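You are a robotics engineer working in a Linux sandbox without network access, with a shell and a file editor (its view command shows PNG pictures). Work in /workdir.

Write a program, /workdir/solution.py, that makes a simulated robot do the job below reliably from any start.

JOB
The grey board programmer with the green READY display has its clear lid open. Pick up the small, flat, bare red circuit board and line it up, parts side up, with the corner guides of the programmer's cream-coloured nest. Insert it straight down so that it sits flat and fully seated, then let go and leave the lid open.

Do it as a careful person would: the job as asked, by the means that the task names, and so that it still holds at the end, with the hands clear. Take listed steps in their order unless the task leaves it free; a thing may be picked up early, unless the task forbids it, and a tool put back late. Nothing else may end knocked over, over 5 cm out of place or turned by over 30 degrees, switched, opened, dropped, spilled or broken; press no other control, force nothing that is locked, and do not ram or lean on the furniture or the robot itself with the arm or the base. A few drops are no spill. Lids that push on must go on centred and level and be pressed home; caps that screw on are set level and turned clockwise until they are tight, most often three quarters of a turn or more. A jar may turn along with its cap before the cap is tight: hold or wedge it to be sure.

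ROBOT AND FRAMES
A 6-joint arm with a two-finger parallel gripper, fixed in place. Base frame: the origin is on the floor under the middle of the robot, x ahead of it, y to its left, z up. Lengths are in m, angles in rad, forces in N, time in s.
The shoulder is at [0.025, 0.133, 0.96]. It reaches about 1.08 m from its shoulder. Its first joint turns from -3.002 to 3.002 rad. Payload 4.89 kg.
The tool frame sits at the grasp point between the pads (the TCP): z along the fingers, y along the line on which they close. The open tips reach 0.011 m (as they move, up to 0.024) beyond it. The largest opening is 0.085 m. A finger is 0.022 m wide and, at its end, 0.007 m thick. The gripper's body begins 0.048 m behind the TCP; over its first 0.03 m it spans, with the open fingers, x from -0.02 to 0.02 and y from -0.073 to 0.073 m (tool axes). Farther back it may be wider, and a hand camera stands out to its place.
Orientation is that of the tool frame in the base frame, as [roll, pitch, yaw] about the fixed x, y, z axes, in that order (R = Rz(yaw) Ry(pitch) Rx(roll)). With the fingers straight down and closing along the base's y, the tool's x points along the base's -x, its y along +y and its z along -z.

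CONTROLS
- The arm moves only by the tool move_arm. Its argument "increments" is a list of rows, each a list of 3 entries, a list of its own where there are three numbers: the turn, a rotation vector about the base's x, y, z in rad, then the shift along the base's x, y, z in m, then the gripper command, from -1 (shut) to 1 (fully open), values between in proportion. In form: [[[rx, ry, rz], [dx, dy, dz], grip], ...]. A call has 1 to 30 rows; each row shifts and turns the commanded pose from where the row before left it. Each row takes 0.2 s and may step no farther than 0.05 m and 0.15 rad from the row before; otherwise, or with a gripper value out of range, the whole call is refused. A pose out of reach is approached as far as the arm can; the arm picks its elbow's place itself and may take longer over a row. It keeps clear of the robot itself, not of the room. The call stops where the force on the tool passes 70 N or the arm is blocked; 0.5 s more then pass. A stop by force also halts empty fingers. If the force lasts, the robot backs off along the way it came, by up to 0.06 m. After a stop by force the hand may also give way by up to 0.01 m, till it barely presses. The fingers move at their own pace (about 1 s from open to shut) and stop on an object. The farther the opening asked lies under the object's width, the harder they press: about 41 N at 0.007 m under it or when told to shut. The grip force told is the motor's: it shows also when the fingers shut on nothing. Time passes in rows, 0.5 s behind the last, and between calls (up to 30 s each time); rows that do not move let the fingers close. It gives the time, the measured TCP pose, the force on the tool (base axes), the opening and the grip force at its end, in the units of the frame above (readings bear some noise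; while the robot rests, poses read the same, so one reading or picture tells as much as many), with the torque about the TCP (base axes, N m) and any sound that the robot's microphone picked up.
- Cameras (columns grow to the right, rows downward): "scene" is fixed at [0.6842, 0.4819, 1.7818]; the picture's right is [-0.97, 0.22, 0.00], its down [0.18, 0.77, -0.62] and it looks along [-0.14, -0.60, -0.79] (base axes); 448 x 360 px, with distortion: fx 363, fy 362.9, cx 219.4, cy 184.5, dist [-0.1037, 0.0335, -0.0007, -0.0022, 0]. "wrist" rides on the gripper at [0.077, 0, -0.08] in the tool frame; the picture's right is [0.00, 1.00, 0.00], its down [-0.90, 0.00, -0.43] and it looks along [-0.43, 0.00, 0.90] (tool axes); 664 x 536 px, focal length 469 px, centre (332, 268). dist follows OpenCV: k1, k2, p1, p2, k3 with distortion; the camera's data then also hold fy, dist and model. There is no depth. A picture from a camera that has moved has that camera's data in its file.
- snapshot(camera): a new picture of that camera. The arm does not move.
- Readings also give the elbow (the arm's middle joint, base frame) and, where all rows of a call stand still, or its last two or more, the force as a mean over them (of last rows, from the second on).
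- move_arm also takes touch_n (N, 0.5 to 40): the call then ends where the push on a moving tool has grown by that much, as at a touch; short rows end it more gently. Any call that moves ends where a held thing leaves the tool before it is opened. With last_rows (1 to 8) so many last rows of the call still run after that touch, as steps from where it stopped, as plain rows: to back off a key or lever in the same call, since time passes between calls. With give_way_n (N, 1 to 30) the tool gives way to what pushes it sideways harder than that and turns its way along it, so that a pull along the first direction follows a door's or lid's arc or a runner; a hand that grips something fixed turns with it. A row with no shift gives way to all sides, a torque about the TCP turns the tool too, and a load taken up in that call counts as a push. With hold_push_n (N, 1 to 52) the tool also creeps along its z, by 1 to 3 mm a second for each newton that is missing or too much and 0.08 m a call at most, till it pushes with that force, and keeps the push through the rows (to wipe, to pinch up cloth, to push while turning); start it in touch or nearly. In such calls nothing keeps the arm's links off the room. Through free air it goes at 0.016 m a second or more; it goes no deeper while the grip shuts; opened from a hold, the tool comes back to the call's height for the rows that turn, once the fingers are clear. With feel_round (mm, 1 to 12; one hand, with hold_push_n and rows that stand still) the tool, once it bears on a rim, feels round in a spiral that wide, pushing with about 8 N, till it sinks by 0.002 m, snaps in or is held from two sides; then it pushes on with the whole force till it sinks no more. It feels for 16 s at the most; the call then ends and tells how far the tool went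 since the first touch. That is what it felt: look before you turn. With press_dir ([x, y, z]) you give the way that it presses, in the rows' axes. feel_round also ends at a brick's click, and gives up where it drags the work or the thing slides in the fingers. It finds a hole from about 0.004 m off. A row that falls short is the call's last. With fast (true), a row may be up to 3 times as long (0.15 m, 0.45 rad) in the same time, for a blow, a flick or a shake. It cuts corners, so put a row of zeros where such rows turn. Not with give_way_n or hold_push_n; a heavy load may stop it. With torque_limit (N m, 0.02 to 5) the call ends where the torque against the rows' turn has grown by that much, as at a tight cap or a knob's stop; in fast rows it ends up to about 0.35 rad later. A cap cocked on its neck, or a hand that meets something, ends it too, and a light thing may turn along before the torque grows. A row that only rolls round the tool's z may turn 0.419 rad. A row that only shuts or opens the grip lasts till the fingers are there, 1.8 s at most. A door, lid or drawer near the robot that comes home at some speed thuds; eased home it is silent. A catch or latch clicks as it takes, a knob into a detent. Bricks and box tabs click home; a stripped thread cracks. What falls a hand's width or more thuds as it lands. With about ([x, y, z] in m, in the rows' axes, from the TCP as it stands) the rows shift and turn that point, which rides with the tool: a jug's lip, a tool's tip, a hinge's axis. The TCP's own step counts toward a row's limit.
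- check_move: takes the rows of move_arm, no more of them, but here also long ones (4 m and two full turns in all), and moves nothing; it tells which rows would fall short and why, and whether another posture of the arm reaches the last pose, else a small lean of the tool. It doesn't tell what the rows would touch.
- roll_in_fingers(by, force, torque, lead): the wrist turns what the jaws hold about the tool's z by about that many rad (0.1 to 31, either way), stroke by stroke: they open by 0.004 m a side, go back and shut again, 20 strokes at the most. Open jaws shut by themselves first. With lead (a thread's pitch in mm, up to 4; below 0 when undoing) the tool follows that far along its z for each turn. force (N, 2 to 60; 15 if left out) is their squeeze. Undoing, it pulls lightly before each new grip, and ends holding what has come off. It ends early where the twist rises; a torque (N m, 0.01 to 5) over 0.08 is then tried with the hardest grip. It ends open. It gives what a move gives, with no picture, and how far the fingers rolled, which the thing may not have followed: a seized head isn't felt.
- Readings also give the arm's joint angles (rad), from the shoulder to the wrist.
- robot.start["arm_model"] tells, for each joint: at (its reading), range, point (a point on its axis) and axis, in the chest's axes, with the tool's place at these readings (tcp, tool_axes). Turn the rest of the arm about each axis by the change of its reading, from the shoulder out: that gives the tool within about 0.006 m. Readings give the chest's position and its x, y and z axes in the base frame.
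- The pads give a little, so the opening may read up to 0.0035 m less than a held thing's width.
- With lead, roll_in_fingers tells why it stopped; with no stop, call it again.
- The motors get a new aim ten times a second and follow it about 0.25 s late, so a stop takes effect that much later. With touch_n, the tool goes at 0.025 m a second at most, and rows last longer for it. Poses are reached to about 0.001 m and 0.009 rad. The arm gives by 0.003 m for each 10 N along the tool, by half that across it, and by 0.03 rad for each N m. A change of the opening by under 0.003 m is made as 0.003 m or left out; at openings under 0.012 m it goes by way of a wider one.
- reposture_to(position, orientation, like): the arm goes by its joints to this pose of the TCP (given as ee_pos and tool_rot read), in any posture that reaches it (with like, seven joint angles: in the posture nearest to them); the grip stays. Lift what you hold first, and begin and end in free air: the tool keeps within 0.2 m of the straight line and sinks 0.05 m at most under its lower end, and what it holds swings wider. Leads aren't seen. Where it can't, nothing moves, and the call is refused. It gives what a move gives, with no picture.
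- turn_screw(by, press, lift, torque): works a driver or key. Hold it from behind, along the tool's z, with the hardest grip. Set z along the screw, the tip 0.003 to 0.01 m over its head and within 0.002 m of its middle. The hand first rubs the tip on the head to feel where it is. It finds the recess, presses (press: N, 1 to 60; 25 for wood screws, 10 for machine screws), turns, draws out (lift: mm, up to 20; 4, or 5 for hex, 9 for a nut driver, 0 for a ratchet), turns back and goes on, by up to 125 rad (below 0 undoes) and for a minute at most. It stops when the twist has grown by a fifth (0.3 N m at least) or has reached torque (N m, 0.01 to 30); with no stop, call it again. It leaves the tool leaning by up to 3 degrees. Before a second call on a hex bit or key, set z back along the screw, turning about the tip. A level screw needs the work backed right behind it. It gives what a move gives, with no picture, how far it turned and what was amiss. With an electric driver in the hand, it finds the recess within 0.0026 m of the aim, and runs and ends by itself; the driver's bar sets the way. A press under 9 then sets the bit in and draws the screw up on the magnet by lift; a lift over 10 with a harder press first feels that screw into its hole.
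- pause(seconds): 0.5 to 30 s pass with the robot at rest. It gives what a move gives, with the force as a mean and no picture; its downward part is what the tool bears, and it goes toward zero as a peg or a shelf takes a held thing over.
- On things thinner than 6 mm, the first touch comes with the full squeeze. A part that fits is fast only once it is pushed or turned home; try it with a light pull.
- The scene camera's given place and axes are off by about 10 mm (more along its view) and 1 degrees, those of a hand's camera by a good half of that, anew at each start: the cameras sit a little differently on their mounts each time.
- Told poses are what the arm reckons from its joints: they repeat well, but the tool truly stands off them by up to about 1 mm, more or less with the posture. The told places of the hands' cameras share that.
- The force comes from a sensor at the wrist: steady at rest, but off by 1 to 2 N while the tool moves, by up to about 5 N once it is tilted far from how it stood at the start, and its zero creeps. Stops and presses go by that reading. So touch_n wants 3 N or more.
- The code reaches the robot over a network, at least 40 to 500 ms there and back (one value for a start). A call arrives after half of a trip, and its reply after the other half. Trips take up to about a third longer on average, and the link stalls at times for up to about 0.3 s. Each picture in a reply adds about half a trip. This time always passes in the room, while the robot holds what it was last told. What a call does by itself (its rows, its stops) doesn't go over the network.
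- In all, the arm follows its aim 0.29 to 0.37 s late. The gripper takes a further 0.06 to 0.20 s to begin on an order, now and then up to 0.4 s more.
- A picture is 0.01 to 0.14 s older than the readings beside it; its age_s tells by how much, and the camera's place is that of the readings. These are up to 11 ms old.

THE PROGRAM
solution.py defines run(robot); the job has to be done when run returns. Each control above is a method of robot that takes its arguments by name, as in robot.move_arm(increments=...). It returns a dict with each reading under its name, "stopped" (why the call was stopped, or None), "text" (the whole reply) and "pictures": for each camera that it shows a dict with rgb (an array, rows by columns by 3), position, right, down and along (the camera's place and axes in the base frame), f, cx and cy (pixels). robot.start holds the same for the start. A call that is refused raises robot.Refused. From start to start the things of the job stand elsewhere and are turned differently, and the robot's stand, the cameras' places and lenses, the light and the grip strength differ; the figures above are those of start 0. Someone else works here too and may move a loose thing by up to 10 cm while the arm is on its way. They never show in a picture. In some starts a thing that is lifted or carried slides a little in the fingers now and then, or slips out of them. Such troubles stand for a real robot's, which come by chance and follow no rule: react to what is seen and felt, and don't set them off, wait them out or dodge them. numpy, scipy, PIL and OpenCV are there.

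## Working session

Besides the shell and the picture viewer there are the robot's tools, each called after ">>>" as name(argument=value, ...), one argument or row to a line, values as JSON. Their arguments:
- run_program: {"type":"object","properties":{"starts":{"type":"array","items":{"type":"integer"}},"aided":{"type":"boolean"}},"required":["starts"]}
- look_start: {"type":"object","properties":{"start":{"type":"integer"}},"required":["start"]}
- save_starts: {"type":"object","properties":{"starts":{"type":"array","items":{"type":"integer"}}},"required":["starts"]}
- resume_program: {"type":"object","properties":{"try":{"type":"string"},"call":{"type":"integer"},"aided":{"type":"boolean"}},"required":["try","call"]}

Start 0 reads:
t: 0.0
ee_pos: [0.3269, 0.2098, 1.2559]
tool_rot: [3.142, 0.0, -3.141]
wrist_force: [0.0, 0.0, 0.0]
torque: [0.0, 0.0, 0.0]
width: 0.0852
grip_force: 0.0
joint angles: [0.26, -0.37, 0.0, 1.571, 1.201, 1.571, 0.26]
elbow: [-0.0898, -0.0329, 1.356]
chest position: [-0.0001, -0.0001, 0.96]
chest axes: [[1.0, -0.0002, 0.0], [0.0002, 1.0, 0.0], [0.0, 0.0, 1.0]]
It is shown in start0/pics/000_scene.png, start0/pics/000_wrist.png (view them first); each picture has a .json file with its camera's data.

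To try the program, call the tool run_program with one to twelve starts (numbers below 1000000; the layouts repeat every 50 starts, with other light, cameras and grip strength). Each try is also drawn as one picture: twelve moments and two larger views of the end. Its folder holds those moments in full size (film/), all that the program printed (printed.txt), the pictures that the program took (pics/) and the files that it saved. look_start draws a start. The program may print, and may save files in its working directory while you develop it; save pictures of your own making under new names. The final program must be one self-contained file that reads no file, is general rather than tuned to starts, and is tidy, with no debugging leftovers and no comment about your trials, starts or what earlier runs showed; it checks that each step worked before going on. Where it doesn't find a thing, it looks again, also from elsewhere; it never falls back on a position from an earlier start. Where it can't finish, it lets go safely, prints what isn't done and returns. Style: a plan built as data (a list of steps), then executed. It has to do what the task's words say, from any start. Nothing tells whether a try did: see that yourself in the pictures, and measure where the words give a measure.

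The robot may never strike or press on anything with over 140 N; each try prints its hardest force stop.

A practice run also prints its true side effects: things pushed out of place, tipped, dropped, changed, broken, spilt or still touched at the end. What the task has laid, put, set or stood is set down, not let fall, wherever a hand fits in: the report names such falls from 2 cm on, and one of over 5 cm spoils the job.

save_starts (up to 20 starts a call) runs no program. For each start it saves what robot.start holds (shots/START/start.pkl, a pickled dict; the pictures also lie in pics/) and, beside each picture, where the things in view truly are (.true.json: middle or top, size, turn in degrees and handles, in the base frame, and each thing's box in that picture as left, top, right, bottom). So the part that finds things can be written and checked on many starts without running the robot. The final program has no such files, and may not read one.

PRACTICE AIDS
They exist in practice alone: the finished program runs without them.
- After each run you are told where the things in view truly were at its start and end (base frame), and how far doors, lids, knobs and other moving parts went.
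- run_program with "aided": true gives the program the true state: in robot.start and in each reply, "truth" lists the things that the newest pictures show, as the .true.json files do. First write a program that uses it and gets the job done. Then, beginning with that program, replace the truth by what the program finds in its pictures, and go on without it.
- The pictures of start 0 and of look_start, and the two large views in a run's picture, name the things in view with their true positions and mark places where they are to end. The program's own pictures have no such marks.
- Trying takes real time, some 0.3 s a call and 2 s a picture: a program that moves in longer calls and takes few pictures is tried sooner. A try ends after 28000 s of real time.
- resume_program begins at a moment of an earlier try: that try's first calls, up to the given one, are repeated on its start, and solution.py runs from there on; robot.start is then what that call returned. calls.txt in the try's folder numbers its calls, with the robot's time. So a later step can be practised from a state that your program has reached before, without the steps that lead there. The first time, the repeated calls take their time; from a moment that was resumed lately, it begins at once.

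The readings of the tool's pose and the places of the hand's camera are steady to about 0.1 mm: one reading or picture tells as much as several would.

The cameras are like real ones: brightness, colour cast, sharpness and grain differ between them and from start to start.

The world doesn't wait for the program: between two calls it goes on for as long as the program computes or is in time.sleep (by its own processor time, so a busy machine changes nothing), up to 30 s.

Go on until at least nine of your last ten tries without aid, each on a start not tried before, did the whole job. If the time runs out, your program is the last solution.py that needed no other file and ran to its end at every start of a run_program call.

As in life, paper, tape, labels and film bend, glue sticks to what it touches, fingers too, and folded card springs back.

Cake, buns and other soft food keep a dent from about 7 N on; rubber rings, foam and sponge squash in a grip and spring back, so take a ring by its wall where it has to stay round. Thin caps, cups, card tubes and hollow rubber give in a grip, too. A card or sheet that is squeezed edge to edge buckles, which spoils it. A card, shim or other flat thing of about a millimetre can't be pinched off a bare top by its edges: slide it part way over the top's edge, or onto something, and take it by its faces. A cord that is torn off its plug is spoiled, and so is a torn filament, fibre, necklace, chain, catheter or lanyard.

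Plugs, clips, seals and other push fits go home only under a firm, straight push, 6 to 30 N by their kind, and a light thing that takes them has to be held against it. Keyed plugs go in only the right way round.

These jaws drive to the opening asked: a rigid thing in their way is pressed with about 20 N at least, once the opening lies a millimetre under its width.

```bash
cd /workdir; ls -laR . | head -50; cat start0/pics/*.json
```

```text
.:
total 16
drwxr-xr-x  4 agent agent 4096 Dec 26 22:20 .
drwxr-xr-x 22 root  root  4096 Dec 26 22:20 ..
drwxr-xr-x  2 agent agent 4096 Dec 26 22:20 pics
drwxr-xr-x  3 agent agent 4096 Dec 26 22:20 start0

./pics:
total 8
drwxr-xr-x 2 agent agent 4096 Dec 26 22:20 .
drwxr-xr-x 4 agent agent 4096 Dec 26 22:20 ..

./start0:
total 12
drwxr-xr-x 3 agent agent 4096 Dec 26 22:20 .
drwxr-xr-x 4 agent agent 4096 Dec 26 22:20 ..
drwxr-xr-x 2 agent agent 4096 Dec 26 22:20 pics

./start0/pics:
total 740
drwxr-xr-x 2 agent agent   4096 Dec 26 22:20 .
drwxr-xr-x 3 agent agent   4096 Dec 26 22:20 ..
-rw-r--r-- 1 agent agent    277 Jan  1  1970 000_scene.json
-rw-r--r-- 1 agent agent 248331 Jan  1  1970 000_scene.png
-rw-r--r-- 1 agent agent    191 Jan  1  1970 000_wrist.json
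-rw-r--r-- 1 agent agent 487454 Jan  1  1970 000_wrist.png
{"position": [0.6842, 0.4819, 1.7818], "right": [-0.9744, 0.2248, 0.0], "down": [0.1769, 0.7667, -0.6172], "along": [-0.1388, -0.6014, -0.7868], "f": 363.0, "cx": 219.4, "cy": 184.5, "fy": 362.9, "dist": [-0.1037, 0.0335, -0.0007, -0.0022, 0], "model": "radial", "age_s": 0.08}{"position": [0.2498, 0.2096, 1.3348], "right": [-0.0003, 1.0, 0.0], "down": [0.9031, 0.0003, 0.4296], "along": [0.4296, 0.0001, -0.9031], "f": 469.3, "cx": 332.0, "cy": 268.0, "age_s": 0.09}
```

View /workdir/start0/pics/000_scene.png

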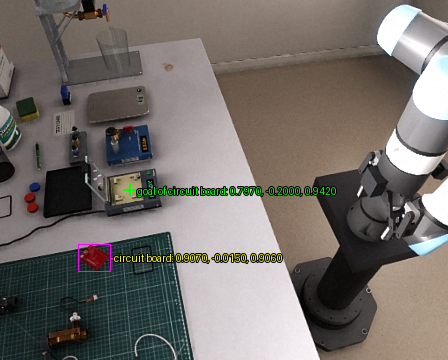

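View /workdir/start0/pics/000_wrist.png

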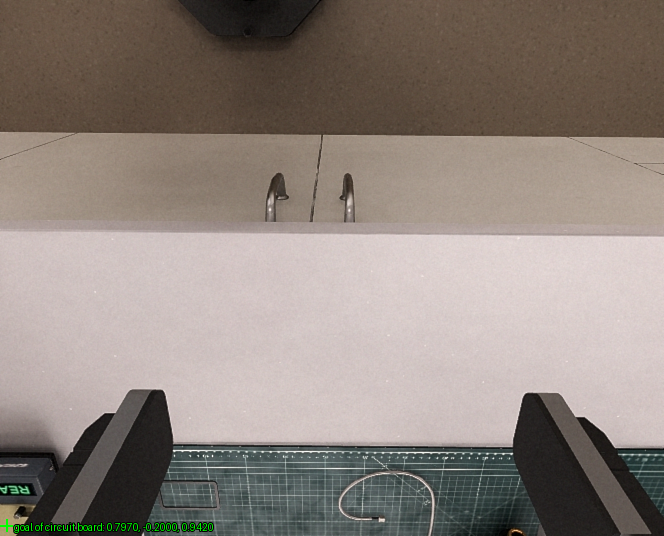

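>>> save_starts(
  starts=[0,1,2,3,4,5,6,7,8,9,10,11,12,13,14,15,16,17,18,19],
)

```text
shots/0: start.pkl, pics/000_scene.true.json, pics/000_wrist.true.json
shots/1: start.pkl, pics/000_scene.true.json, pics/000_wrist.true.json
shots/2: start.pkl, pics/000_scene.true.json, pics/000_wrist.true.json
shots/3: start.pkl, pics/000_scene.true.json, pics/000_wrist.true.json
shots/4: start.pkl, pics/000_scene.true.json, pics/000_wrist.true.json
shots/5: start.pkl, pics/000_scene.true.json, pics/000_wrist.true.json
shots/6: start.pkl, pics/000_scene.true.json, pics/000_wrist.true.json
shots/7: start.pkl, pics/000_scene.true.json, pics/000_wrist.true.json
shots/8: start.pkl, pics/000_scene.true.json, pics/000_wrist.true.json
shots/9: start.pkl, pics/000_scene.true.json, pics/000_wrist.true.json
shots/10: start.pkl, pics/000_scene.true.json, pics/000_wrist.true.json
shots/11: start.pkl, pics/000_scene.true.json, pics/000_wrist.true.json
shots/12: start.pkl, pics/000_scene.true.json, pics/000_wrist.true.json
shots/13: start.pkl, pics/000_scene.true.json, pics/000_wrist.true.json
shots/14: start.pkl, pics/000_scene.true.json, pics/000_wrist.true.json
shots/15: start.pkl, pics/000_scene.true.json, pics/000_wrist.true.json
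shots/16: start.pkl, pics/000_scene.true.json, pics/000_wrist.true.json
shots/17: start.pkl, pics/000_scene.true.json, pics/000_wrist.true.json
shots/18: start.pkl, pics/000_scene.true.json, pics/000_wrist.true.json
shots/19: start.pkl, pics/000_scene.true.json, pics/000_wrist.true.json
```

>>> look_start(
  start=1,
)

```text
t: 0.0
ee_pos: [0.4334, 0.3556, 1.1801]
tool_rot: [-3.142, 0.0, -3.141]
wrist_force: [0.0, 0.0, 0.0]
torque: [0.0, 0.0, 0.0]
width: 0.0852
grip_force: 0.1
joint angles: [0.499, 0.017, 0.0, 1.457, 1.477, 1.571, 0.499]
elbow: [0.0631, 0.0098, 1.3851]
chest position: [0.0002, 0.0001, 0.96]
chest axes: [[1.0, -0.0002, 0.0], [0.0002, 1.0, 0.0], [0.0, 0.0, 1.0]]
pictures: runs/002_start1/pics/000_scene.png, runs/002_start1/pics/000_wrist.png
```

```bash
cd /workdir; cat shots/0/pics/*.true.json; echo; cat shots/1/pics/*.true.json; python3 -c "
import pickle
d=pickle.load(open('shots/0/start.pkl','rb'))
for k,v in d.items():
    if k=='pictures':
        for c,p in v.items(): print(c,{a:(b if a!='rgb' else b.shape) for a,b in p.items()})
    else: print(k,v)
"; nproc; free -g; python3 -c "import cv2,scipy,numpy;print(cv2.__version__,scipy.__version__,numpy.__version__)"
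```

```text
{"time_s": 0.0, "things": [{"name": "circuit board", "centre": [0.907, -0.015, 0.906], "size": [0.07, 0.051, 0.007], "yaw": 136.0, "tilt": 0, "foot_top_z": [0.903, 0.91], "box": [78, 244, 110, 271]}, {"name": "programmer's nest", "top": [0.797, -0.2, 0.942], "size": [0.073, 0.054], "yaw": -90.0}]}{"time_s": 0.0, "things": [{"name": "circuit board", "centre": [0.907, -0.015, 0.906], "size": [0.07, 0.051, 0.007], "yaw": 136.0, "tilt": 0, "foot_top_z": [0.903, 0.91]}, {"name": "programmer's nest", "top": [0.797, -0.2, 0.942], "size": [0.073, 0.054], "yaw": -90.0}]}
{"time_s": 0.0, "things": [{"name": "circuit board", "centre": [0.767, 0.153, 0.906], "size": [0.07, 0.051, 0.007], "yaw": 48.0, "tilt": 0, "foot_top_z": [0.903, 0.91], "box": [291, 183, 325, 201]}, {"name": "programmer's nest", "top": [0.747, -0.2, 0.942], "size": [0.073, 0.054], "yaw": -90.0}, {"name": "probe lead plug", "centre": [0.77, 0.271, 0.905], "size": [0.004, 0.006, 0.018], "yaw": 76.0, "tilt": 90, "foot_top_z": [0.903, 0.907]}, {"name": "printed meter cover", "centre": [0.765, 0.523, 0.928], "size": [0.087, 0.064, 0.051], "yaw": 2.0, "tilt": 0, "foot_top_z": [0.903, 0.954], "box": [311, 110, 341, 134]}]}{"time_s": 0.0, "things": [{"name": "circuit board", "centre": [0.767, 0.153, 0.906], "size": [0.07, 0.051, 0.007], "yaw": 48.0, "tilt": 0, "foot_top_z": [0.903, 0.91], "box": [140, 466, 188, 511]}, {"name": "programmer's nest", "top": [0.747, -0.2, 0.942], "size": [0.073, 0.054], "yaw": -90.0}, {"name": "probe lead plug", "centre": [0.77, 0.271, 0.905], "size": [0.004, 0.006, 0.018], "yaw": 76.0, "tilt": 90, "foot_top_z": [0.903, 0.907], "box": [252, 479, 269, 488]}, {"name": "printed meter cover", "centre": [0.765, 0.523, 0.928], "size": [0.087, 0.064, 0.051], "yaw": 2.0, "tilt": 0, "foot_top_z":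 [0.903, 0.954], "box": [469, 443, 551, 536]}]}stopped None
text t: 0.0
ee_pos: [0.3269, 0.2098, 1.2559]
tool_rot: [3.142, 0.0, -3.141]
wrist_force: [0.0, 0.0, 0.0]
torque: [0.0, 0.0, 0.0]
width: 0.0852
grip_force: 0.0
joint angles: [0.26, -0.37, 0.0, 1.571, 1.201, 1.571, 0.26]
elbow: [-0.0898, -0.0329, 1.356]
chest position: [-0.0001, -0.0001, 0.96]
chest axes: [[1.0, -0.0002, 0.0], [0.0002, 1.0, 0.0], [0.0, 0.0, 1.0]]
t 0.0
ee_pos [0.3269, 0.2098, 1.2559]
tool_rot [3.142, 0.0, -3.141]
wrist_force [0.0, 0.0, 0.0]
torque [0.0, 0.0, 0.0]
width 0.0852
grip_force 0.0
joint angles [0.26, -0.37, 0.0, 1.571, 1.201, 1.571, 0.26]
elbow [-0.0898, -0.0329, 1.356]
chest position [-0.0001, -0.0001, 0.96]
chest axes [[1.0, -0.0002, 0.0], [0.0002, 1.0, 0.0], [0.0, 0.0, 1.0]]
scene {'position': array([0.6842, 0.4819, 1.7818]), 'right': array([-0.9744,  0.2248,  0.    ]), 'down': array([ 0.1769,  0.7667, -0.6172]), 'along': array([-0.1388, -0.6014, -0.7868]), 'f': 363.0, 'cx': 219.4, 'cy': 184.5, 'fy': 362.9, 'dist': array([-0.1037,  0.0335, -0.0007, -0.0022,  0.    ]), 'model': 'radial', 'age_s': 0.08, 'rgb': (360, 448, 3)}
wrist {'position': array([0.2498, 0.2096, 1.3348]), 'right': array([-3.e-04,  1.e+00,  0.e+00]), 'down': array([9.031e-01, 3.000e-04, 4.296e-01]), 'along': array([ 4.296e-01,  1.000e-04, -9.031e-01]), 'f': 469.3, 'cx': 332.0, 'cy': 268.0, 'age_s': 0.09, 'rgb': (536, 664, 3)}
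arm_model {'at': [0.26058, -0.36949, 0.0, 1.57115, 1.20131, 1.5708, 0.25988], 'range': [[-2.96706, 2.96706], [-1.65806, 1.95477], [0.0, 0.0], [0.03491, 2.86234], [-1.15192, 4.76475], [-2.96706, 2.96706], [-3.05433, 3.05433]], 'point': [[0.06, 0.0, 0.0], [0.0244, 0.1333, 0.0], [0.0244, 0.1333, 0.0], [-0.0901, -0.0328, 0.3963], [0.2632, 0.0614, 0.5377], [0.2305, 0.1841, 0.5377], [0.327, 0.2099, 0.4377]], 'axis': [[0.0, 0.0, 1.0], [-0.2576, 0.9662, 0.0], [0.0, 0.0, 0.0], [-0.2576, 0.9662, 0.0], [0.2576, -0.9662, 0.0], [-0.9662, -0.2576, 0.0005], [-0.0005, -0.0001, -1.0]], 'slides': [False, False, False, False, False, False, False], 'tcp': [0.327, 0.2099, 0.2956], 'tool_axes': [[-1.0, -0.0007, 0.0005], [-0.0007, 1.0, -0.0001], [-0.0005, -0.0001, -1.0]]}
2
               total        used        free      shared  buff/cache   available
Mem:               3           0           3           0           0           3
Swap:              0           0           0
4.12.0 1.16.1 2.3.5
```

>>> save_starts(
  starts=[20,21,22,23,24,25,26,27,28,29],
)

```text
shots/20: start.pkl, pics/000_scene.true.json, pics/000_wrist.true.json
shots/21: start.pkl, pics/000_scene.true.json, pics/000_wrist.true.json
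shots/22: start.pkl, pics/000_scene.true.json, pics/000_wrist.true.json
shots/23: start.pkl, pics/000_scene.true.json, pics/000_wrist.true.json
shots/24: start.pkl, pics/000_scene.true.json, pics/000_wrist.true.json
shots/25: start.pkl, pics/000_scene.true.json, pics/000_wrist.true.json
shots/26: start.pkl, pics/000_scene.true.json, pics/000_wrist.true.json
shots/27: start.pkl, pics/000_scene.true.json, pics/000_wrist.true.json
shots/28: start.pkl, pics/000_scene.true.json, pics/000_wrist.true.json
shots/29: start.pkl, pics/000_scene.true.json, pics/000_wrist.true.json
```

View /workdir/runs/002_start1/pics/000_scene.png

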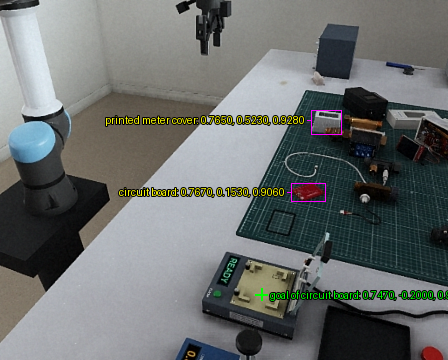

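```bash
cd /workdir; cat > mont.py <<'E'
import pickle,json,numpy as np,cv2
ims=[]
for s in range(30):
    d=pickle.load(open(f'shots/{s}/start.pkl','rb'))
    t=json.load(open(f'shots/{s}/pics/000_scene.true.json'))
    p=d['pictures']['scene']
    th={x['name']:x for x in t['things']}
    b=th.get('circuit board');n=th.get("programmer's nest")
    print(s,np.round(d['ee_pos'],2),d['tool_rot'],'cam',np.round(p['position'],2),p['rgb'].shape,round(p['f']),d['pictures']['wrist']['rgb'].shape,d['pictures']['wrist']['f'],'dist' in d['pictures']['wrist'],b and (b['centre'],b['size'],b['yaw'],b['tilt']),n and (n['top'],n['size'],n['yaw']))
    im=cv2.resize(p['rgb'][:,:,::-1],(448,360)); cv2.putText(im,str(s),(5,20),0,.7,(0,255,255),2)
    ims.append(im)
for k in range(3):
    a=ims[k*12:k*12+12]
    while len(a)<12:a.append(np.zeros_like(ims[0]))
    cv2.imwrite(f'/tmp/m{k}.png',np.vstack([np.hstack(a[i*4:i*4+4]) for i in range(3)]))
E
python3 mont.py
```

```text
0 [0.33 0.21 1.26] [3.142, 0.0, -3.141] cam [0.68 0.48 1.78] (360, 448, 3) 363 (536, 664, 3) 469.3 False ([0.907, -0.015, 0.906], [0.07, 0.051, 0.007], 136.0, 0) ([0.797, -0.2, 0.942], [0.073, 0.054], -90.0)
1 [0.43 0.36 1.18] [-3.142, 0.0, -3.141] cam [ 0.82 -0.62  1.46] (360, 448, 3) 371 (536, 664, 3) 469.3 False ([0.767, 0.153, 0.906], [0.07, 0.051, 0.007], 48.0, 0) ([0.747, -0.2, 0.942], [0.073, 0.054], -90.0)
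2 [0.47 0.15 1.16] [-3.14, 0.002, -3.141] cam [ 0.98 -0.68  1.47] (360, 448, 3) 396 (536, 664, 3) 469.3 False ([0.849, -0.104, 0.906], [0.07, 0.051, 0.007], -63.0, 0) ([0.797, -0.3, 0.942], [0.073, 0.054], -90.0)
3 [0.47 0.01 1.25] [-3.141, 0.0, 3.142] cam [ 0.28 -0.64  1.47] (360, 448, 3) 441 (536, 664, 3) 469.3 False ([0.809, 0.068, 0.906], [0.07, 0.051, 0.007], -107.0, 0) ([0.797, -0.3, 0.942], [0.073, 0.054], -90.0)
4 [0.38 0.35 1.24] [-3.141, 0.0, 3.141] cam [1.15 0.07 1.75] (360, 448, 3) 385 (536, 664, 3) 469.3 False ([0.839, 0.106, 0.906], [0.07, 0.051, 0.007], 179.0, 0) ([0.797, -0.2, 0.942], [0.073, 0.054], -90.0)
5 [ 0.33 -0.37  1.2 ] [-3.141, -0.002, -3.14] cam [1.06 0.3  1.61] (360, 448, 3) 342 (536, 664, 3) 469.3 False ([0.857, 0.052, 0.906], [0.07, 0.051, 0.007], 27.0, 0) ([0.847, -0.25, 0.942], [0.073, 0.054], -90.0)
6 [0.43 0.2  1.24] [3.14, 0.002, 3.14] cam [ 1.05 -0.28  1.73] (360, 448, 3) 335 (536, 664, 3) 469.3 False ([0.847, 0.037, 0.906], [0.07, 0.051, 0.007], 85.0, 0) ([0.797, -0.25, 0.942], [0.073, 0.054], -90.0)
7 [0.43 0.21 1.23] [3.142, -0.002, -3.142] cam [ 0.1  -0.4   1.59] (360, 448, 3) 377 (536, 664, 3) 469.3 False ([0.822, -0.064, 0.906], [0.07, 0.051, 0.007], -34.0, 0) ([0.747, -0.3, 0.942], [0.073, 0.054], -90.0)
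8 [ 0.41 -0.26  1.26] [-3.141, 0.0, -3.141] cam [1.06 0.22 1.65] (360, 448, 3) 341 (536, 664, 3) 469.3 False ([0.904, -0.021, 0.906], [0.07, 0.051, 0.007], 4.0, 0) ([0.847, -0.3, 0.942], [0.073, 0.054], -90.0)
9 [0.53 0.18 1.21] [-3.142, 0.0, 3.142] cam [0.99 0.51 1.53] (360, 448, 3) 441 (536, 664, 3) 469.3 False ([0.866, -0.045, 0.906], [0.07, 0.051, 0.007], 135.0, 0) ([0.797, -0.25, 0.942], [0.073, 0.054], -90.0)
10 [ 0.47 -0.04  1.2 ] [-3.141, 0.0, -3.141] cam [ 1.1  -0.46  1.59] (360, 448, 3) 400 (536, 664, 3) 469.3 False ([0.87, -0.014, 0.906], [0.07, 0.051, 0.007], 88.0, 0) ([0.797, -0.25, 0.942], [0.073, 0.054], -90.0)
11 [ 0.21 -0.47  1.18] [3.141, 0.0, 3.142] cam [ 1.19 -0.29  1.76] (360, 448, 3) 441 (536, 664, 3) 469.3 False ([0.645, -0.75, 0.906], [0.07, 0.051, 0.007], 86.0, 0) ([0.175, -0.811, 0.942], [0.073, 0.054], -135.0)
12 [ 0.6  -0.14  1.17] [3.142, -0.002, 3.136] cam [0.83 0.39 1.56] (360, 448, 3) 394 (536, 664, 3) 469.3 False ([0.852, -0.012, 0.906], [0.07, 0.051, 0.007], -34.0, 0) ([0.747, -0.25, 0.942], [0.073, 0.054], -90.0)
13 [ 0.48 -0.06  1.2 ] [3.142, 0.002, 3.14] cam [0.91 0.67 1.87] (360, 448, 3) 441 (536, 664, 3) 469.3 False ([0.835, 0.111, 0.906], [0.07, 0.051, 0.007], -104.0, 0) ([0.797, -0.25, 0.942], [0.073, 0.054], -90.0)
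14 [0.43 0.02 1.26] [-3.14, 0.0, 3.142] cam [0.97 0.3  1.66] (360, 448, 3) 410 (536, 664, 3) 469.3 False ([0.89, -0.049, 0.906], [0.07, 0.051, 0.007], 74.0, 0) ([0.747, -0.25, 0.942], [0.073, 0.054], -90.0)
15 [ 0.5  -0.25  1.16] [3.142, 0.0, -3.142] cam [0.94 0.45 1.58] (360, 448, 3) 397 (536, 664, 3) 469.3 False ([0.967, 0.03, 0.906], [0.07, 0.051, 0.007], -103.0, 0) ([0.797, -0.2, 0.942], [0.073, 0.054], -90.0)
16 [ 0.31 -0.32  1.19] [-3.141, 0.0, -3.14] cam [ 0.82 -0.61  1.69] (360, 448, 3) 351 (536, 664, 3) 469.3 False ([0.859, 0.086, 0.906], [0.07, 0.051, 0.007], -168.0, 0) ([0.847, -0.25, 0.942], [0.073, 0.054], -90.0)
17 [ 0.43 -0.36  1.16] [3.14, 0.0, 3.14] cam [0.75 0.78 1.63] (360, 448, 3) 441 (536, 664, 3) 469.3 False ([0.771, -0.007, 0.906], [0.07, 0.051, 0.007], 170.0, 0) ([0.797, -0.3, 0.942], [0.073, 0.054], -90.0)
18 [0.43 0.19 1.22] [3.14, -0.002, 3.14] cam [1.02 0.46 1.52] (360, 448, 3) 398 (536, 664, 3) 469.3 False ([0.764, 0.101, 0.906], [0.07, 0.051, 0.007], -124.0, 0) ([0.797, -0.25, 0.942], [0.073, 0.054], -90.0)
19 [ 0.43 -0.36  1.23] [-3.139, 0.002, 3.141] cam [0.8  0.46 1.64] (360, 448, 3) 397 (536, 664, 3) 469.3 False ([0.972, 0.024, 0.906], [0.07, 0.051, 0.007], 66.0, 0) ([0.797, -0.2, 0.942], [0.073, 0.054], -90.0)
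20 [ 0.53 -0.19  1.19] [3.14, 0.0, 3.141] cam [ 1.15 -0.31  1.68] (360, 448, 3) 424 (536, 664, 3) 469.3 False ([0.931, -0.071, 0.906], [0.07, 0.051, 0.007], 154.0, 0) ([0.797, -0.3, 0.942], [0.073, 0.054], -90.0)
21 [0.56 0.01 1.22] [3.141, 0.0, 3.138] cam [0.79 0.43 1.46] (360, 448, 3) 397 (536, 664, 3) 469.3 False ([0.85, -0.043, 0.906], [0.07, 0.051, 0.007], -177.0, 0) ([0.797, -0.3, 0.942], [0.073, 0.054], -90.0)
22 [0.42 0.17 1.22] [3.141, 0.0, 3.141] cam [ 0.11 -0.53  1.54] (360, 448, 3) 395 (536, 664, 3) 469.3 False ([1.011, 0.034, 0.906], [0.07, 0.051, 0.007], 175.0, 0) ([0.697, -0.35, 0.942], [0.073, 0.054], -90.0)
23 [0.34 0.19 1.23] [-3.141, 0.0, 3.142] cam [ 1.14 -0.05  1.73] (360, 448, 3) 369 (536, 664, 3) 469.3 False ([0.835, 0.01, 0.906], [0.07, 0.051, 0.007], 135.0, 0) ([0.847, -0.3, 0.942], [0.073, 0.054], -90.0)
24 [0.54 0.16 1.21] [3.141, -0.002, 3.141] cam [1.02 0.44 1.61] (360, 448, 3) 347 (536, 664, 3) 469.3 False ([1.007, -0.009, 0.906], [0.07, 0.051, 0.007], 48.0, 0) ([0.697, -0.45, 0.942], [0.073, 0.054], -90.0)
25 [ 0.56 -0.07  1.17] [-3.141, 0.0, 3.141] cam [1.09 0.19 1.69] (360, 448, 3) 354 (536, 664, 3) 469.3 False ([0.937, 0.031, 0.906], [0.07, 0.051, 0.007], 37.0, 0) ([0.747, -0.2, 0.942], [0.073, 0.054], -90.0)
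26 [ 0.45 -0.34  1.22] [-3.14, 0.0, 3.14] cam [ 0.76 -0.57  1.69] (360, 448, 3) 429 (536, 664, 3) 469.3 False ([0.798, 0.159, 0.906], [0.07, 0.051, 0.007], 144.0, 0) ([0.797, -0.2, 0.942], [0.073, 0.054], -90.0)
27 [0.39 0.27 1.21] [-3.141, 0.0, -3.142] cam [ 1.15 -0.4   1.78] (360, 448, 3) 354 (536, 664, 3) 469.3 False ([1.086, 0.022, 0.906], [0.07, 0.051, 0.007], 174.0, 0) ([0.847, -0.2, 0.942], [0.073, 0.054], -90.0)
28 [ 0.4  -0.39  1.17] [3.14, -0.002, 3.142] cam [ 1.09 -0.54  1.51] (360, 448, 3) 396 (536, 664, 3) 469.3 False ([0.728, 0.109, 0.906], [0.07, 0.051, 0.007], 84.0, 0) ([0.747, -0.25, 0.942], [0.073, 0.054], -90.0)
29 [ 0.44 -0.18  1.24] [-3.14, 0.002, -3.14] cam [ 1.18 -0.3   1.73] (360, 448, 3) 357 (536, 664, 3) 469.3 False ([1.004, -0.04, 0.906], [0.07, 0.051, 0.007], 153.0, 0) ([0.797, -0.25, 0.942], [0.073, 0.054], -90.0)
```

View /tmp/m0.png

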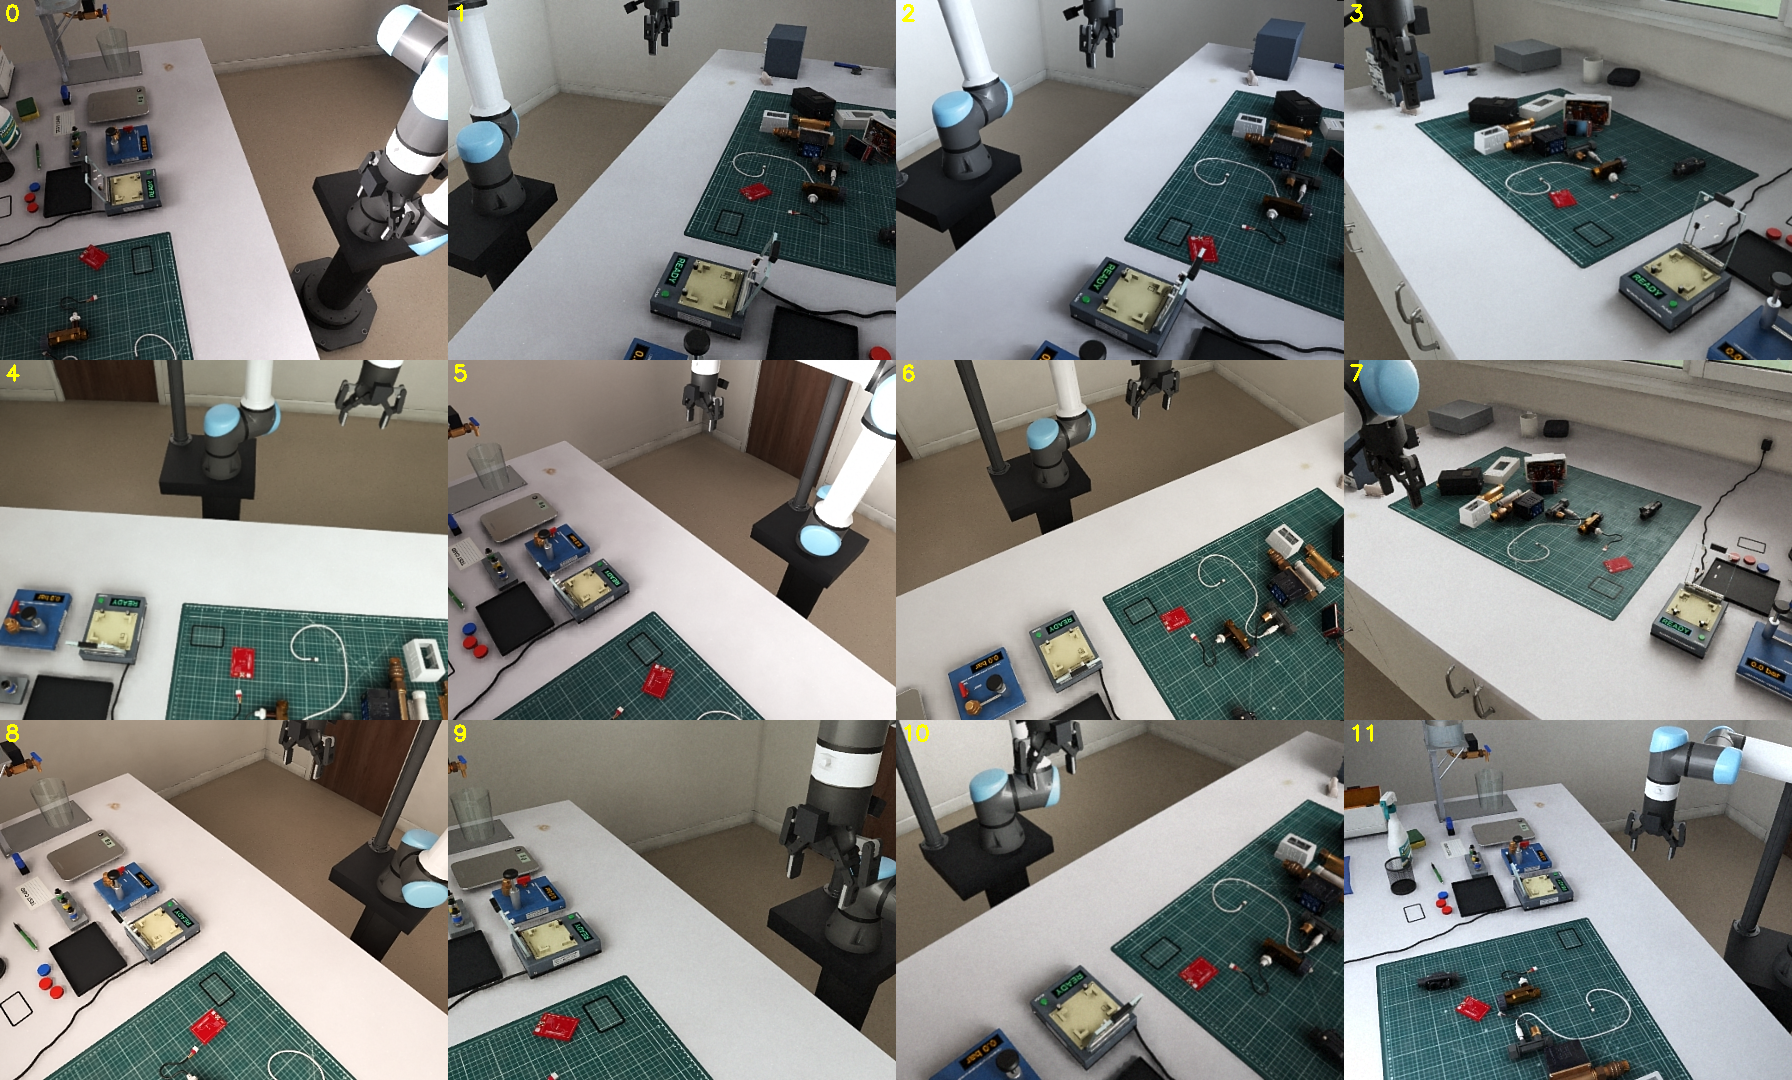

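```bash
cd /workdir; cat > solution.py <<'E'
import numpy as np, json
from scipy.spatial.transform import Rotation as Rot
def R_of(r): return Rot.from_euler('xyz', r['tool_rot']).as_matrix()
def down(yaw, pitch=0):
    return Rot.from_euler('z',yaw).as_matrix() @ np.diag([-1.,1,-1]) @ Rot.from_euler('y',pitch).as_matrix()
class A:
    def __init__(s,robot):
        s.robot=robot; s.r=robot.start; s.g=1
    def go(s,p,R,**k):
        p0=np.array(s.r['ee_pos']); R0=R_of(s.r)
        d=np.array(p)-p0; w=Rot.from_matrix(R@R0.T).as_rotvec()
        n=int(max(1,np.ceil(np.linalg.norm(d)/.045),np.ceil(np.linalg.norm(w)/.14)))
        s.r=s.robot.move_arm(increments=[[list(w/n),list(d/n),s.g]]*n,**k)
        print(s.r['text'], list(s.r['pictures']))
        return s.r
def run(robot):
    a=A(robot)
    print(robot.start['truth'])
    T={t['name']:t for t in (robot.start['truth'] if isinstance(robot.start['truth'],list) else robot.start['truth']['things'])}
    n=np.array(T["programmer's nest"]['top']); b=np.array(T['circuit board']['centre'])
    def view(tgt,yaw,pitch,dist):
        R=down(yaw,pitch)
        cam=tgt-dist*(R@np.array([-.43,0,.903]))
        a.go(cam-R@np.array([.077,0,-.08]),R)
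        robot.snapshot(camera='wrist')
    view(n,0,0,.3)
    view(n,0,0,.18)
    view(n,0,.44,.25)
    view(n,0,.44,.15)
    view(n,0,-.5,.2)
    view(n,0,0,.3)
    view(n,1.2,0,.22)
    view(n,0,0,.3)
    view(b,0,0,.3)
    view(b,0,.44,.14)
    view(b,0,0,.15)
    view(b,0,-.5,.15)
E
```

```text
(no output)
```

>>> run_program(
  starts=[0],
  aided=true,
)

```text
start 0: the program ran to its end; ended at 31 s after 24 calls; force stops 0; side effects: none; picture: runs/004_start0/film.png
truly, at the start (base frame, m): circuit board middle [0.907, -0.015, 0.906], turned 136.0 degrees; programmer's nest top [0.797, -0.2, 0.942], turned -90.0 degrees
truly, at the end (base frame, m): circuit board middle [0.907, -0.015, 0.906], turned 136.0 degrees; board test button middle [0.928, -0.035, 0.911], slid to -0.0 (shut 0.0, open 0.0); display lens middle [0.78, 0.02, 0.904], turned -90.0 degrees; four-pin plug middle [0.917, 0.101, 0.905], turned 20.0 degrees; four-core sensor lead middle [0.968, 0.105, 0.908]; white pressure sensor middle [0.953, 0.151, 0.922], turned 0.0 degrees; programmer lid middle [0.87, -0.2, 1.008], turned to 105.0 degrees (shut 0.0, open 105.0); board programmer middle [0.785, -0.2, 0.927], turned -90.0 degrees; machined brass turbine body middle [0.976, 0.182, 0.921], turned 0.0 degrees; ribbed union nut middle [1.02, 0.194, 0.922], turned to 0.0 degrees (shut 0.0, open 360.0); antistatic tray middle [0.98, -0.265, 0.906], turned -90.0 degrees; pressure sensor plug middle [1.025, 0.215, 0.905], turned 146.0 degrees; grey printed turbine body middle [1.151, 0.078, 0.921], turned -91.0 degrees; thread cap middle [1.085, -0.22, 0.905], turned -90.0 degrees; black sensor lead middle [0.989, 0.249, 0.91]; white probe lead middle [0.846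, 0.285, 0.905]
truly, parts that move: programmer lid turns from 0 (shut) to 105 (open) degrees: 105 at the start, 105 to 105 on the way, 105 at the end; hand pump plunger slides from 0 (shut) to 35 (open) mm: -0 at the start, -0 to -0 on the way, -0 at the end; red vent tap turns from 0 (shut) to 90 (open) degrees: 90 at the start, 90 to 90 on the way, 90 at the end; flash button slides from 0 (shut) to 2 (open) mm: -0 at the start, -0 to -0 on the way, -0 at the end; ribbed union nut turns from 0 (shut) to 360 (open) degrees: 0 at the start, 0 to 0 on the way, 0 at the end; board test button slides from 0 (shut) to 0 (open) mm: -0 at the start, -0 to -0 on the way, -0 at the end
901, 1.553, 1.573, -1.665]
elbow: [0.2952, -0.1101, 1.297]
joints allow a turn about the tool's z of: [4.712, -1.396]
chest position: [-0.0001, -0.0001, 0.96]
chest axes: [[1.0, 0.0, 0.0], [0.0, 1.0, 0.0], [0.0, 0.0, 1.0]] []
t: 21.5
ee_pos: [0.7448, -0.1998, 1.1327]
tool_rot: [-3.136, 0.002, 3.133]
wrist_force: [0.4, -0.5, -0.4]
torque: [0.09, 0.04, -0.01]
width: 0.0852
grip_force: 0.0
joint angles: [-0.471, 0.517, 0.0, 0.939, 1.461, 1.574, -0.463]
elbow: [0.2501, -0.089, 1.329]
joints allow a turn about the tool's z of: [3.491, -2.443]
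chest position: [-0.0001, -0.0001, 0.96]
chest axes: [[1.0, 0.0, 0.0], [0.0, 1.0, 0.0], [0.0, 0.0, 1.0]] []
t: 24.1
ee_pos: [0.8549, -0.0145, 1.0961]
tool_rot: [3.14, -0.002, -3.138]
wrist_force: [0.0, -0.5, 0.1]
torque: [0.07, -0.02, 0.01]
width: 0.0852
grip_force: 0.0
joint angles: [-0.188, 0.784, 0.0, 0.588, 1.37, 1.571, -0.19]
elbow: [0.356, -0.049, 1.261]
joints allow a turn about the tool's z of: [3.142, -2.793]
chest position: [-0.0001, -0.0001, 0.96]
chest axes: [[1.0, 0.0002, 0.0], [-0.0002, 1.0, 0.0], [0.0, 0.0, 1.0]] []
t: 26.1
ee_pos: [0.8806, -0.0153, 1.0473]
tool_rot: [-3.14, -0.133, -3.14]
wrist_force: [0.5, -0.1, 0.3]
torque: [0.04, 0.07, 0.01]
width: 0.0852
grip_force: 0.1
joint angles: [-0.175, 1.126, 0.0, 0.031, 1.028, 1.595, -0.176]
elbow: [0.439, -0.0599, 1.1431]
out of reach, approached as far as the arm can: row 2 (row 2: joint 3 at its end (1 is at the shoulder); short by 0.034 m and 0.087 rad)
joints allow a turn about the tool's z of: [3.142, -2.793]
chest position: [-0.0001, -0.0001, 0.96]
chest axes: [[1.0, 0.0, 0.0], [0.0, 1.0, 0.0], [0.0, 0.0, 1.0]] []
t: 28.2
ee_pos: [0.9188, -0.0148, 0.9623]
tool_rot: [3.141, -0.005, -3.14]
wrist_force: [0.3, 0.0, 0.4]
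torque: [0.01, 0.02, -0.02]
width: 0.0852
grip_force: 0.0
joint angles: [-0.173, 1.002, 0.0, 0.529, 1.525, 1.571, -0.175]
elbow: [0.414, -0.0548, 1.189]
joints allow a turn about the tool's z of: [3.142, -2.793]
chest position: [-0.0001, -0.0001, 0.96]
chest axes: [[1.0, 0.0, 0.0], [0.0, 1.0, 0.0], [0.0, 0.0, 1.0]] []
t: 30.4
ee_pos: [0.8911, -0.015, 0.9597]
tool_rot: [-3.14, 0.506, -3.138]
wrist_force: [-0.6, -0.2, 0.2]
torque: [-0.02, -0.08, -0.04]
width: 0.0852
grip_force: 0.1
joint angles: [-0.209, 0.661, 0.0, 1.363, 2.52, 1.47, -0.187]
elbow: [0.3169, -0.0479, 1.295]
joints allow a turn about the tool's z of: [3.142, -2.793]
chest position: [-0.0003, -0.0001, 0.96]
chest axes: [[1.0, 0.0, 0.0001], [0.0, 1.0, 0.0], [-0.0001, 0.0, 1.0]] []
```

```bash
cd /workdir; ls runs/004_start0 runs/004_start0/pics; head -c 2500 runs/004_start0/printed.txt; cat runs/004_start0/calls.txt | head
```

```text
runs/004_start0:
calls.txt
film
film.png
pics
printed.txt
solution.py

runs/004_start0/pics:
000_scene.json
000_scene.png
000_wrist.json
000_wrist.png
002_wrist.json
002_wrist.png
005_wrist.json
005_wrist.png
007_wrist.json
007_wrist.png
009_wrist.json
009_wrist.png
012_wrist.json
012_wrist.png
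014_wrist.json
014_wrist.png
017_wrist.json
017_wrist.png
019_wrist.json
019_wrist.png
022_wrist.json
022_wrist.png
024_wrist.json
024_wrist.png
026_wrist.json
026_wrist.png
029_wrist.json
029_wrist.png
[{'name': 'circuit board', 'centre': [0.907, -0.015, 0.906], 'size': [0.07, 0.051, 0.007], 'yaw': 136.0, 'tilt': 0, 'foot_top_z': [0.903, 0.91]}, {'name': "programmer's nest", 'top': [0.797, -0.2, 0.942], 'size': [0.073, 0.054], 'yaw': -90.0}]
t: 3.6
ee_pos: [0.7458, -0.2, 1.1324]
tool_rot: [3.14, -0.004, 3.141]
wrist_force: [-0.2, 0.1, -0.1]
torque: [-0.04, -0.02, 0.0]
width: 0.0852
grip_force: 0.1
joint angles: [-0.473, 0.525, 0.0, 0.925, 1.447, 1.571, -0.473]
elbow: [0.2531, -0.091, 1.3279]
joints allow a turn about the tool's z of: [3.491, -2.443]
chest position: [-0.0001, -0.0001, 0.96]
chest axes: [[1.0, -0.0001, 0.0], [0.0001, 1.0, 0.0], [0.0, 0.0, 1.0]] []
t: 5.7
ee_pos: [0.7969, -0.2004, 1.0242]
tool_rot: [-3.141, 0.002, -3.142]
wrist_force: [0.0, 0.2, 0.3]
torque: [-0.04, -0.01, -0.01]
width: 0.0852
grip_force: 0.1
joint angles: [-0.443, 0.66, 0.0, 0.988, 1.648, 1.569, -0.443]
elbow: [0.298, -0.105, 1.296]
joints allow a turn about the tool's z of: [3.491, -2.618]
chest position: [-0.0001, -0.0001, 0.96]
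chest axes: [[1.0, 0.0, -0.0001], [0.0, 1.0, 0.0], [0.0001, 0.0, 1.0]] []
t: 7.9
ee_pos: [0.8167, -0.2001, 1.0608]
tool_rot: [-3.136, -0.251, 3.141]
wrist_force: [0.3, -0.4, -0.1]
torque: [0.1, 0.05, -0.01]
width: 0.0852
grip_force: 0.0
joint angles: [-0.4, 1.054, 0.0, 0.129, 0.953, 1.672, -0.387]
elbow: [0.4031, -0.1372, 1.1699]
out of reach, approached as far as the arm can: row 3 (row 3: the arm is stretched; short by 0.012 m and 0.07 rad)
joints allow a turn about the tool's z of: [3.316, -2.618]
chest position: [0.0, -0.0001, 0.96]
chest axes: [[1.0, 0.0, 0.0], [0.0, 1.0, 0.0], [0.0, 0.0, 1.0]] []
t: 9.7
ee_pos: [0.8171, -0.1997, 1.0498]
tool_rot: [-3.141, -0.272, -3.142]
wrist_force: [0.7, -0.2, 0.2]
torque: [0.07, 0.08, 0.01]
width: 0.0852
grip_force: 0.1
joint angles: [-0.398, 1.091, 0.0, 0.082, 0.922, 1.676, -0.384]
elbow: [0.4098, -0.139, 1.1559]
out of reach, approached as far as the arm can: row 1 (row 1: joint 3 at its end (1 is at the shoulder); short by 0.027 m and 0.07 rad)
joints allow a turn about the tool's z of: [3.316, -2.618]
chest position: [0.0, -0.0001, 0.96]
chest axes: [[1.0, 0.0, -0.0001], [0.0, 1.0, 0.0], [0.0001, 0.0, 1.0]] []
t: 12.6
ee_pos: [0.7409, -0.2005, 1.026]
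tool_rot: [-3.138, 0.496, 3.14]
wrist_force: [-0.2, -0.2, 0.5]
torque: [-0.04, 0.0, -0.08]
width: 0.0852
grip_force: 0.0
joint angles: [-0.564, 0.332, 0.0, 1.674, 2.435, 1.316, -0.506]
elbow: [0.18, -0.0682, 1.3621]
joints allow a turn about the tool's z1 3.6 s move_arm
2 3.9 s snapshot
3 5.7 s move_arm
4 6.0 s snapshot
5 7.9 s move_arm
6 8.2 s snapshot
7 9.7 s move_arm
8 10.1 s snapshot
9 12.6 s move_arm
10 13.0 s snapshot
```

View /workdir/runs/004_start0/film.png

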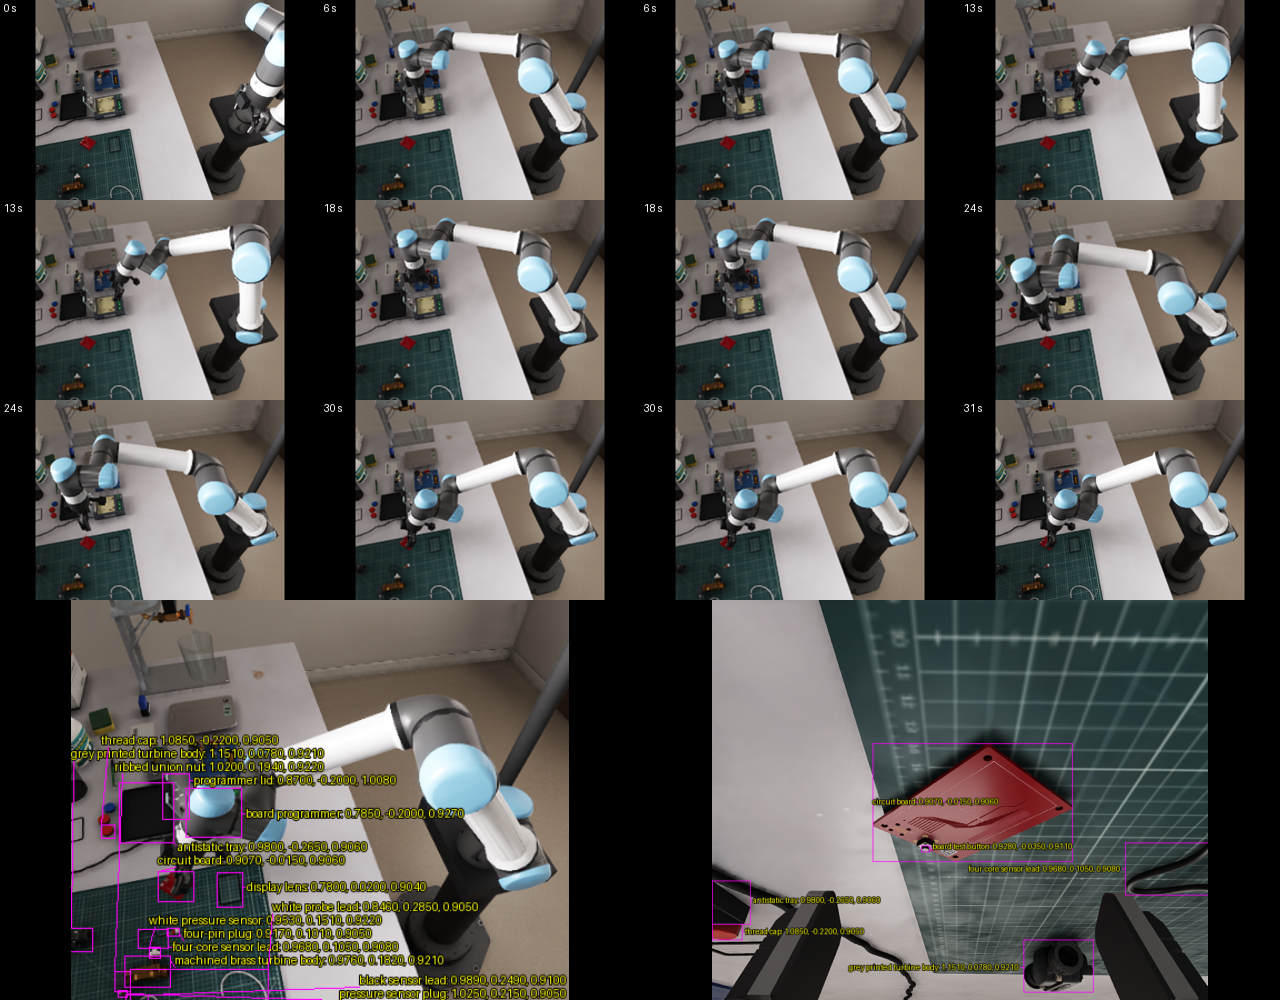

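```bash
cd /workdir; cat > tile.py <<'E'
import sys,cv2,numpy as np
out=sys.argv[1]; cols=int(sys.argv[2]); fs=sys.argv[3:]
ims=[cv2.imread(f) for f in fs]
h,w=ims[0].shape[:2]
ims=[cv2.putText(cv2.resize(i,(w,h)),f[-34:],(4,14),0,.45,(0,255,255),1) for i,f in zip(ims,fs)]
while len(ims)%cols: ims.append(np.zeros_like(ims[0]))
cv2.imwrite(out,np.vstack([np.hstack(ims[i:i+cols]) for i in range(0,len(ims),cols)]))
E
P=runs/004_start0/pics; python3 tile.py /tmp/a.png 3 $P/0{02,05,07,09,12,17}_wrist.png; python3 tile.py /tmp/b.png 2 $P/0{22,24,26,29}_wrist.png
```

```text
(no output)
```

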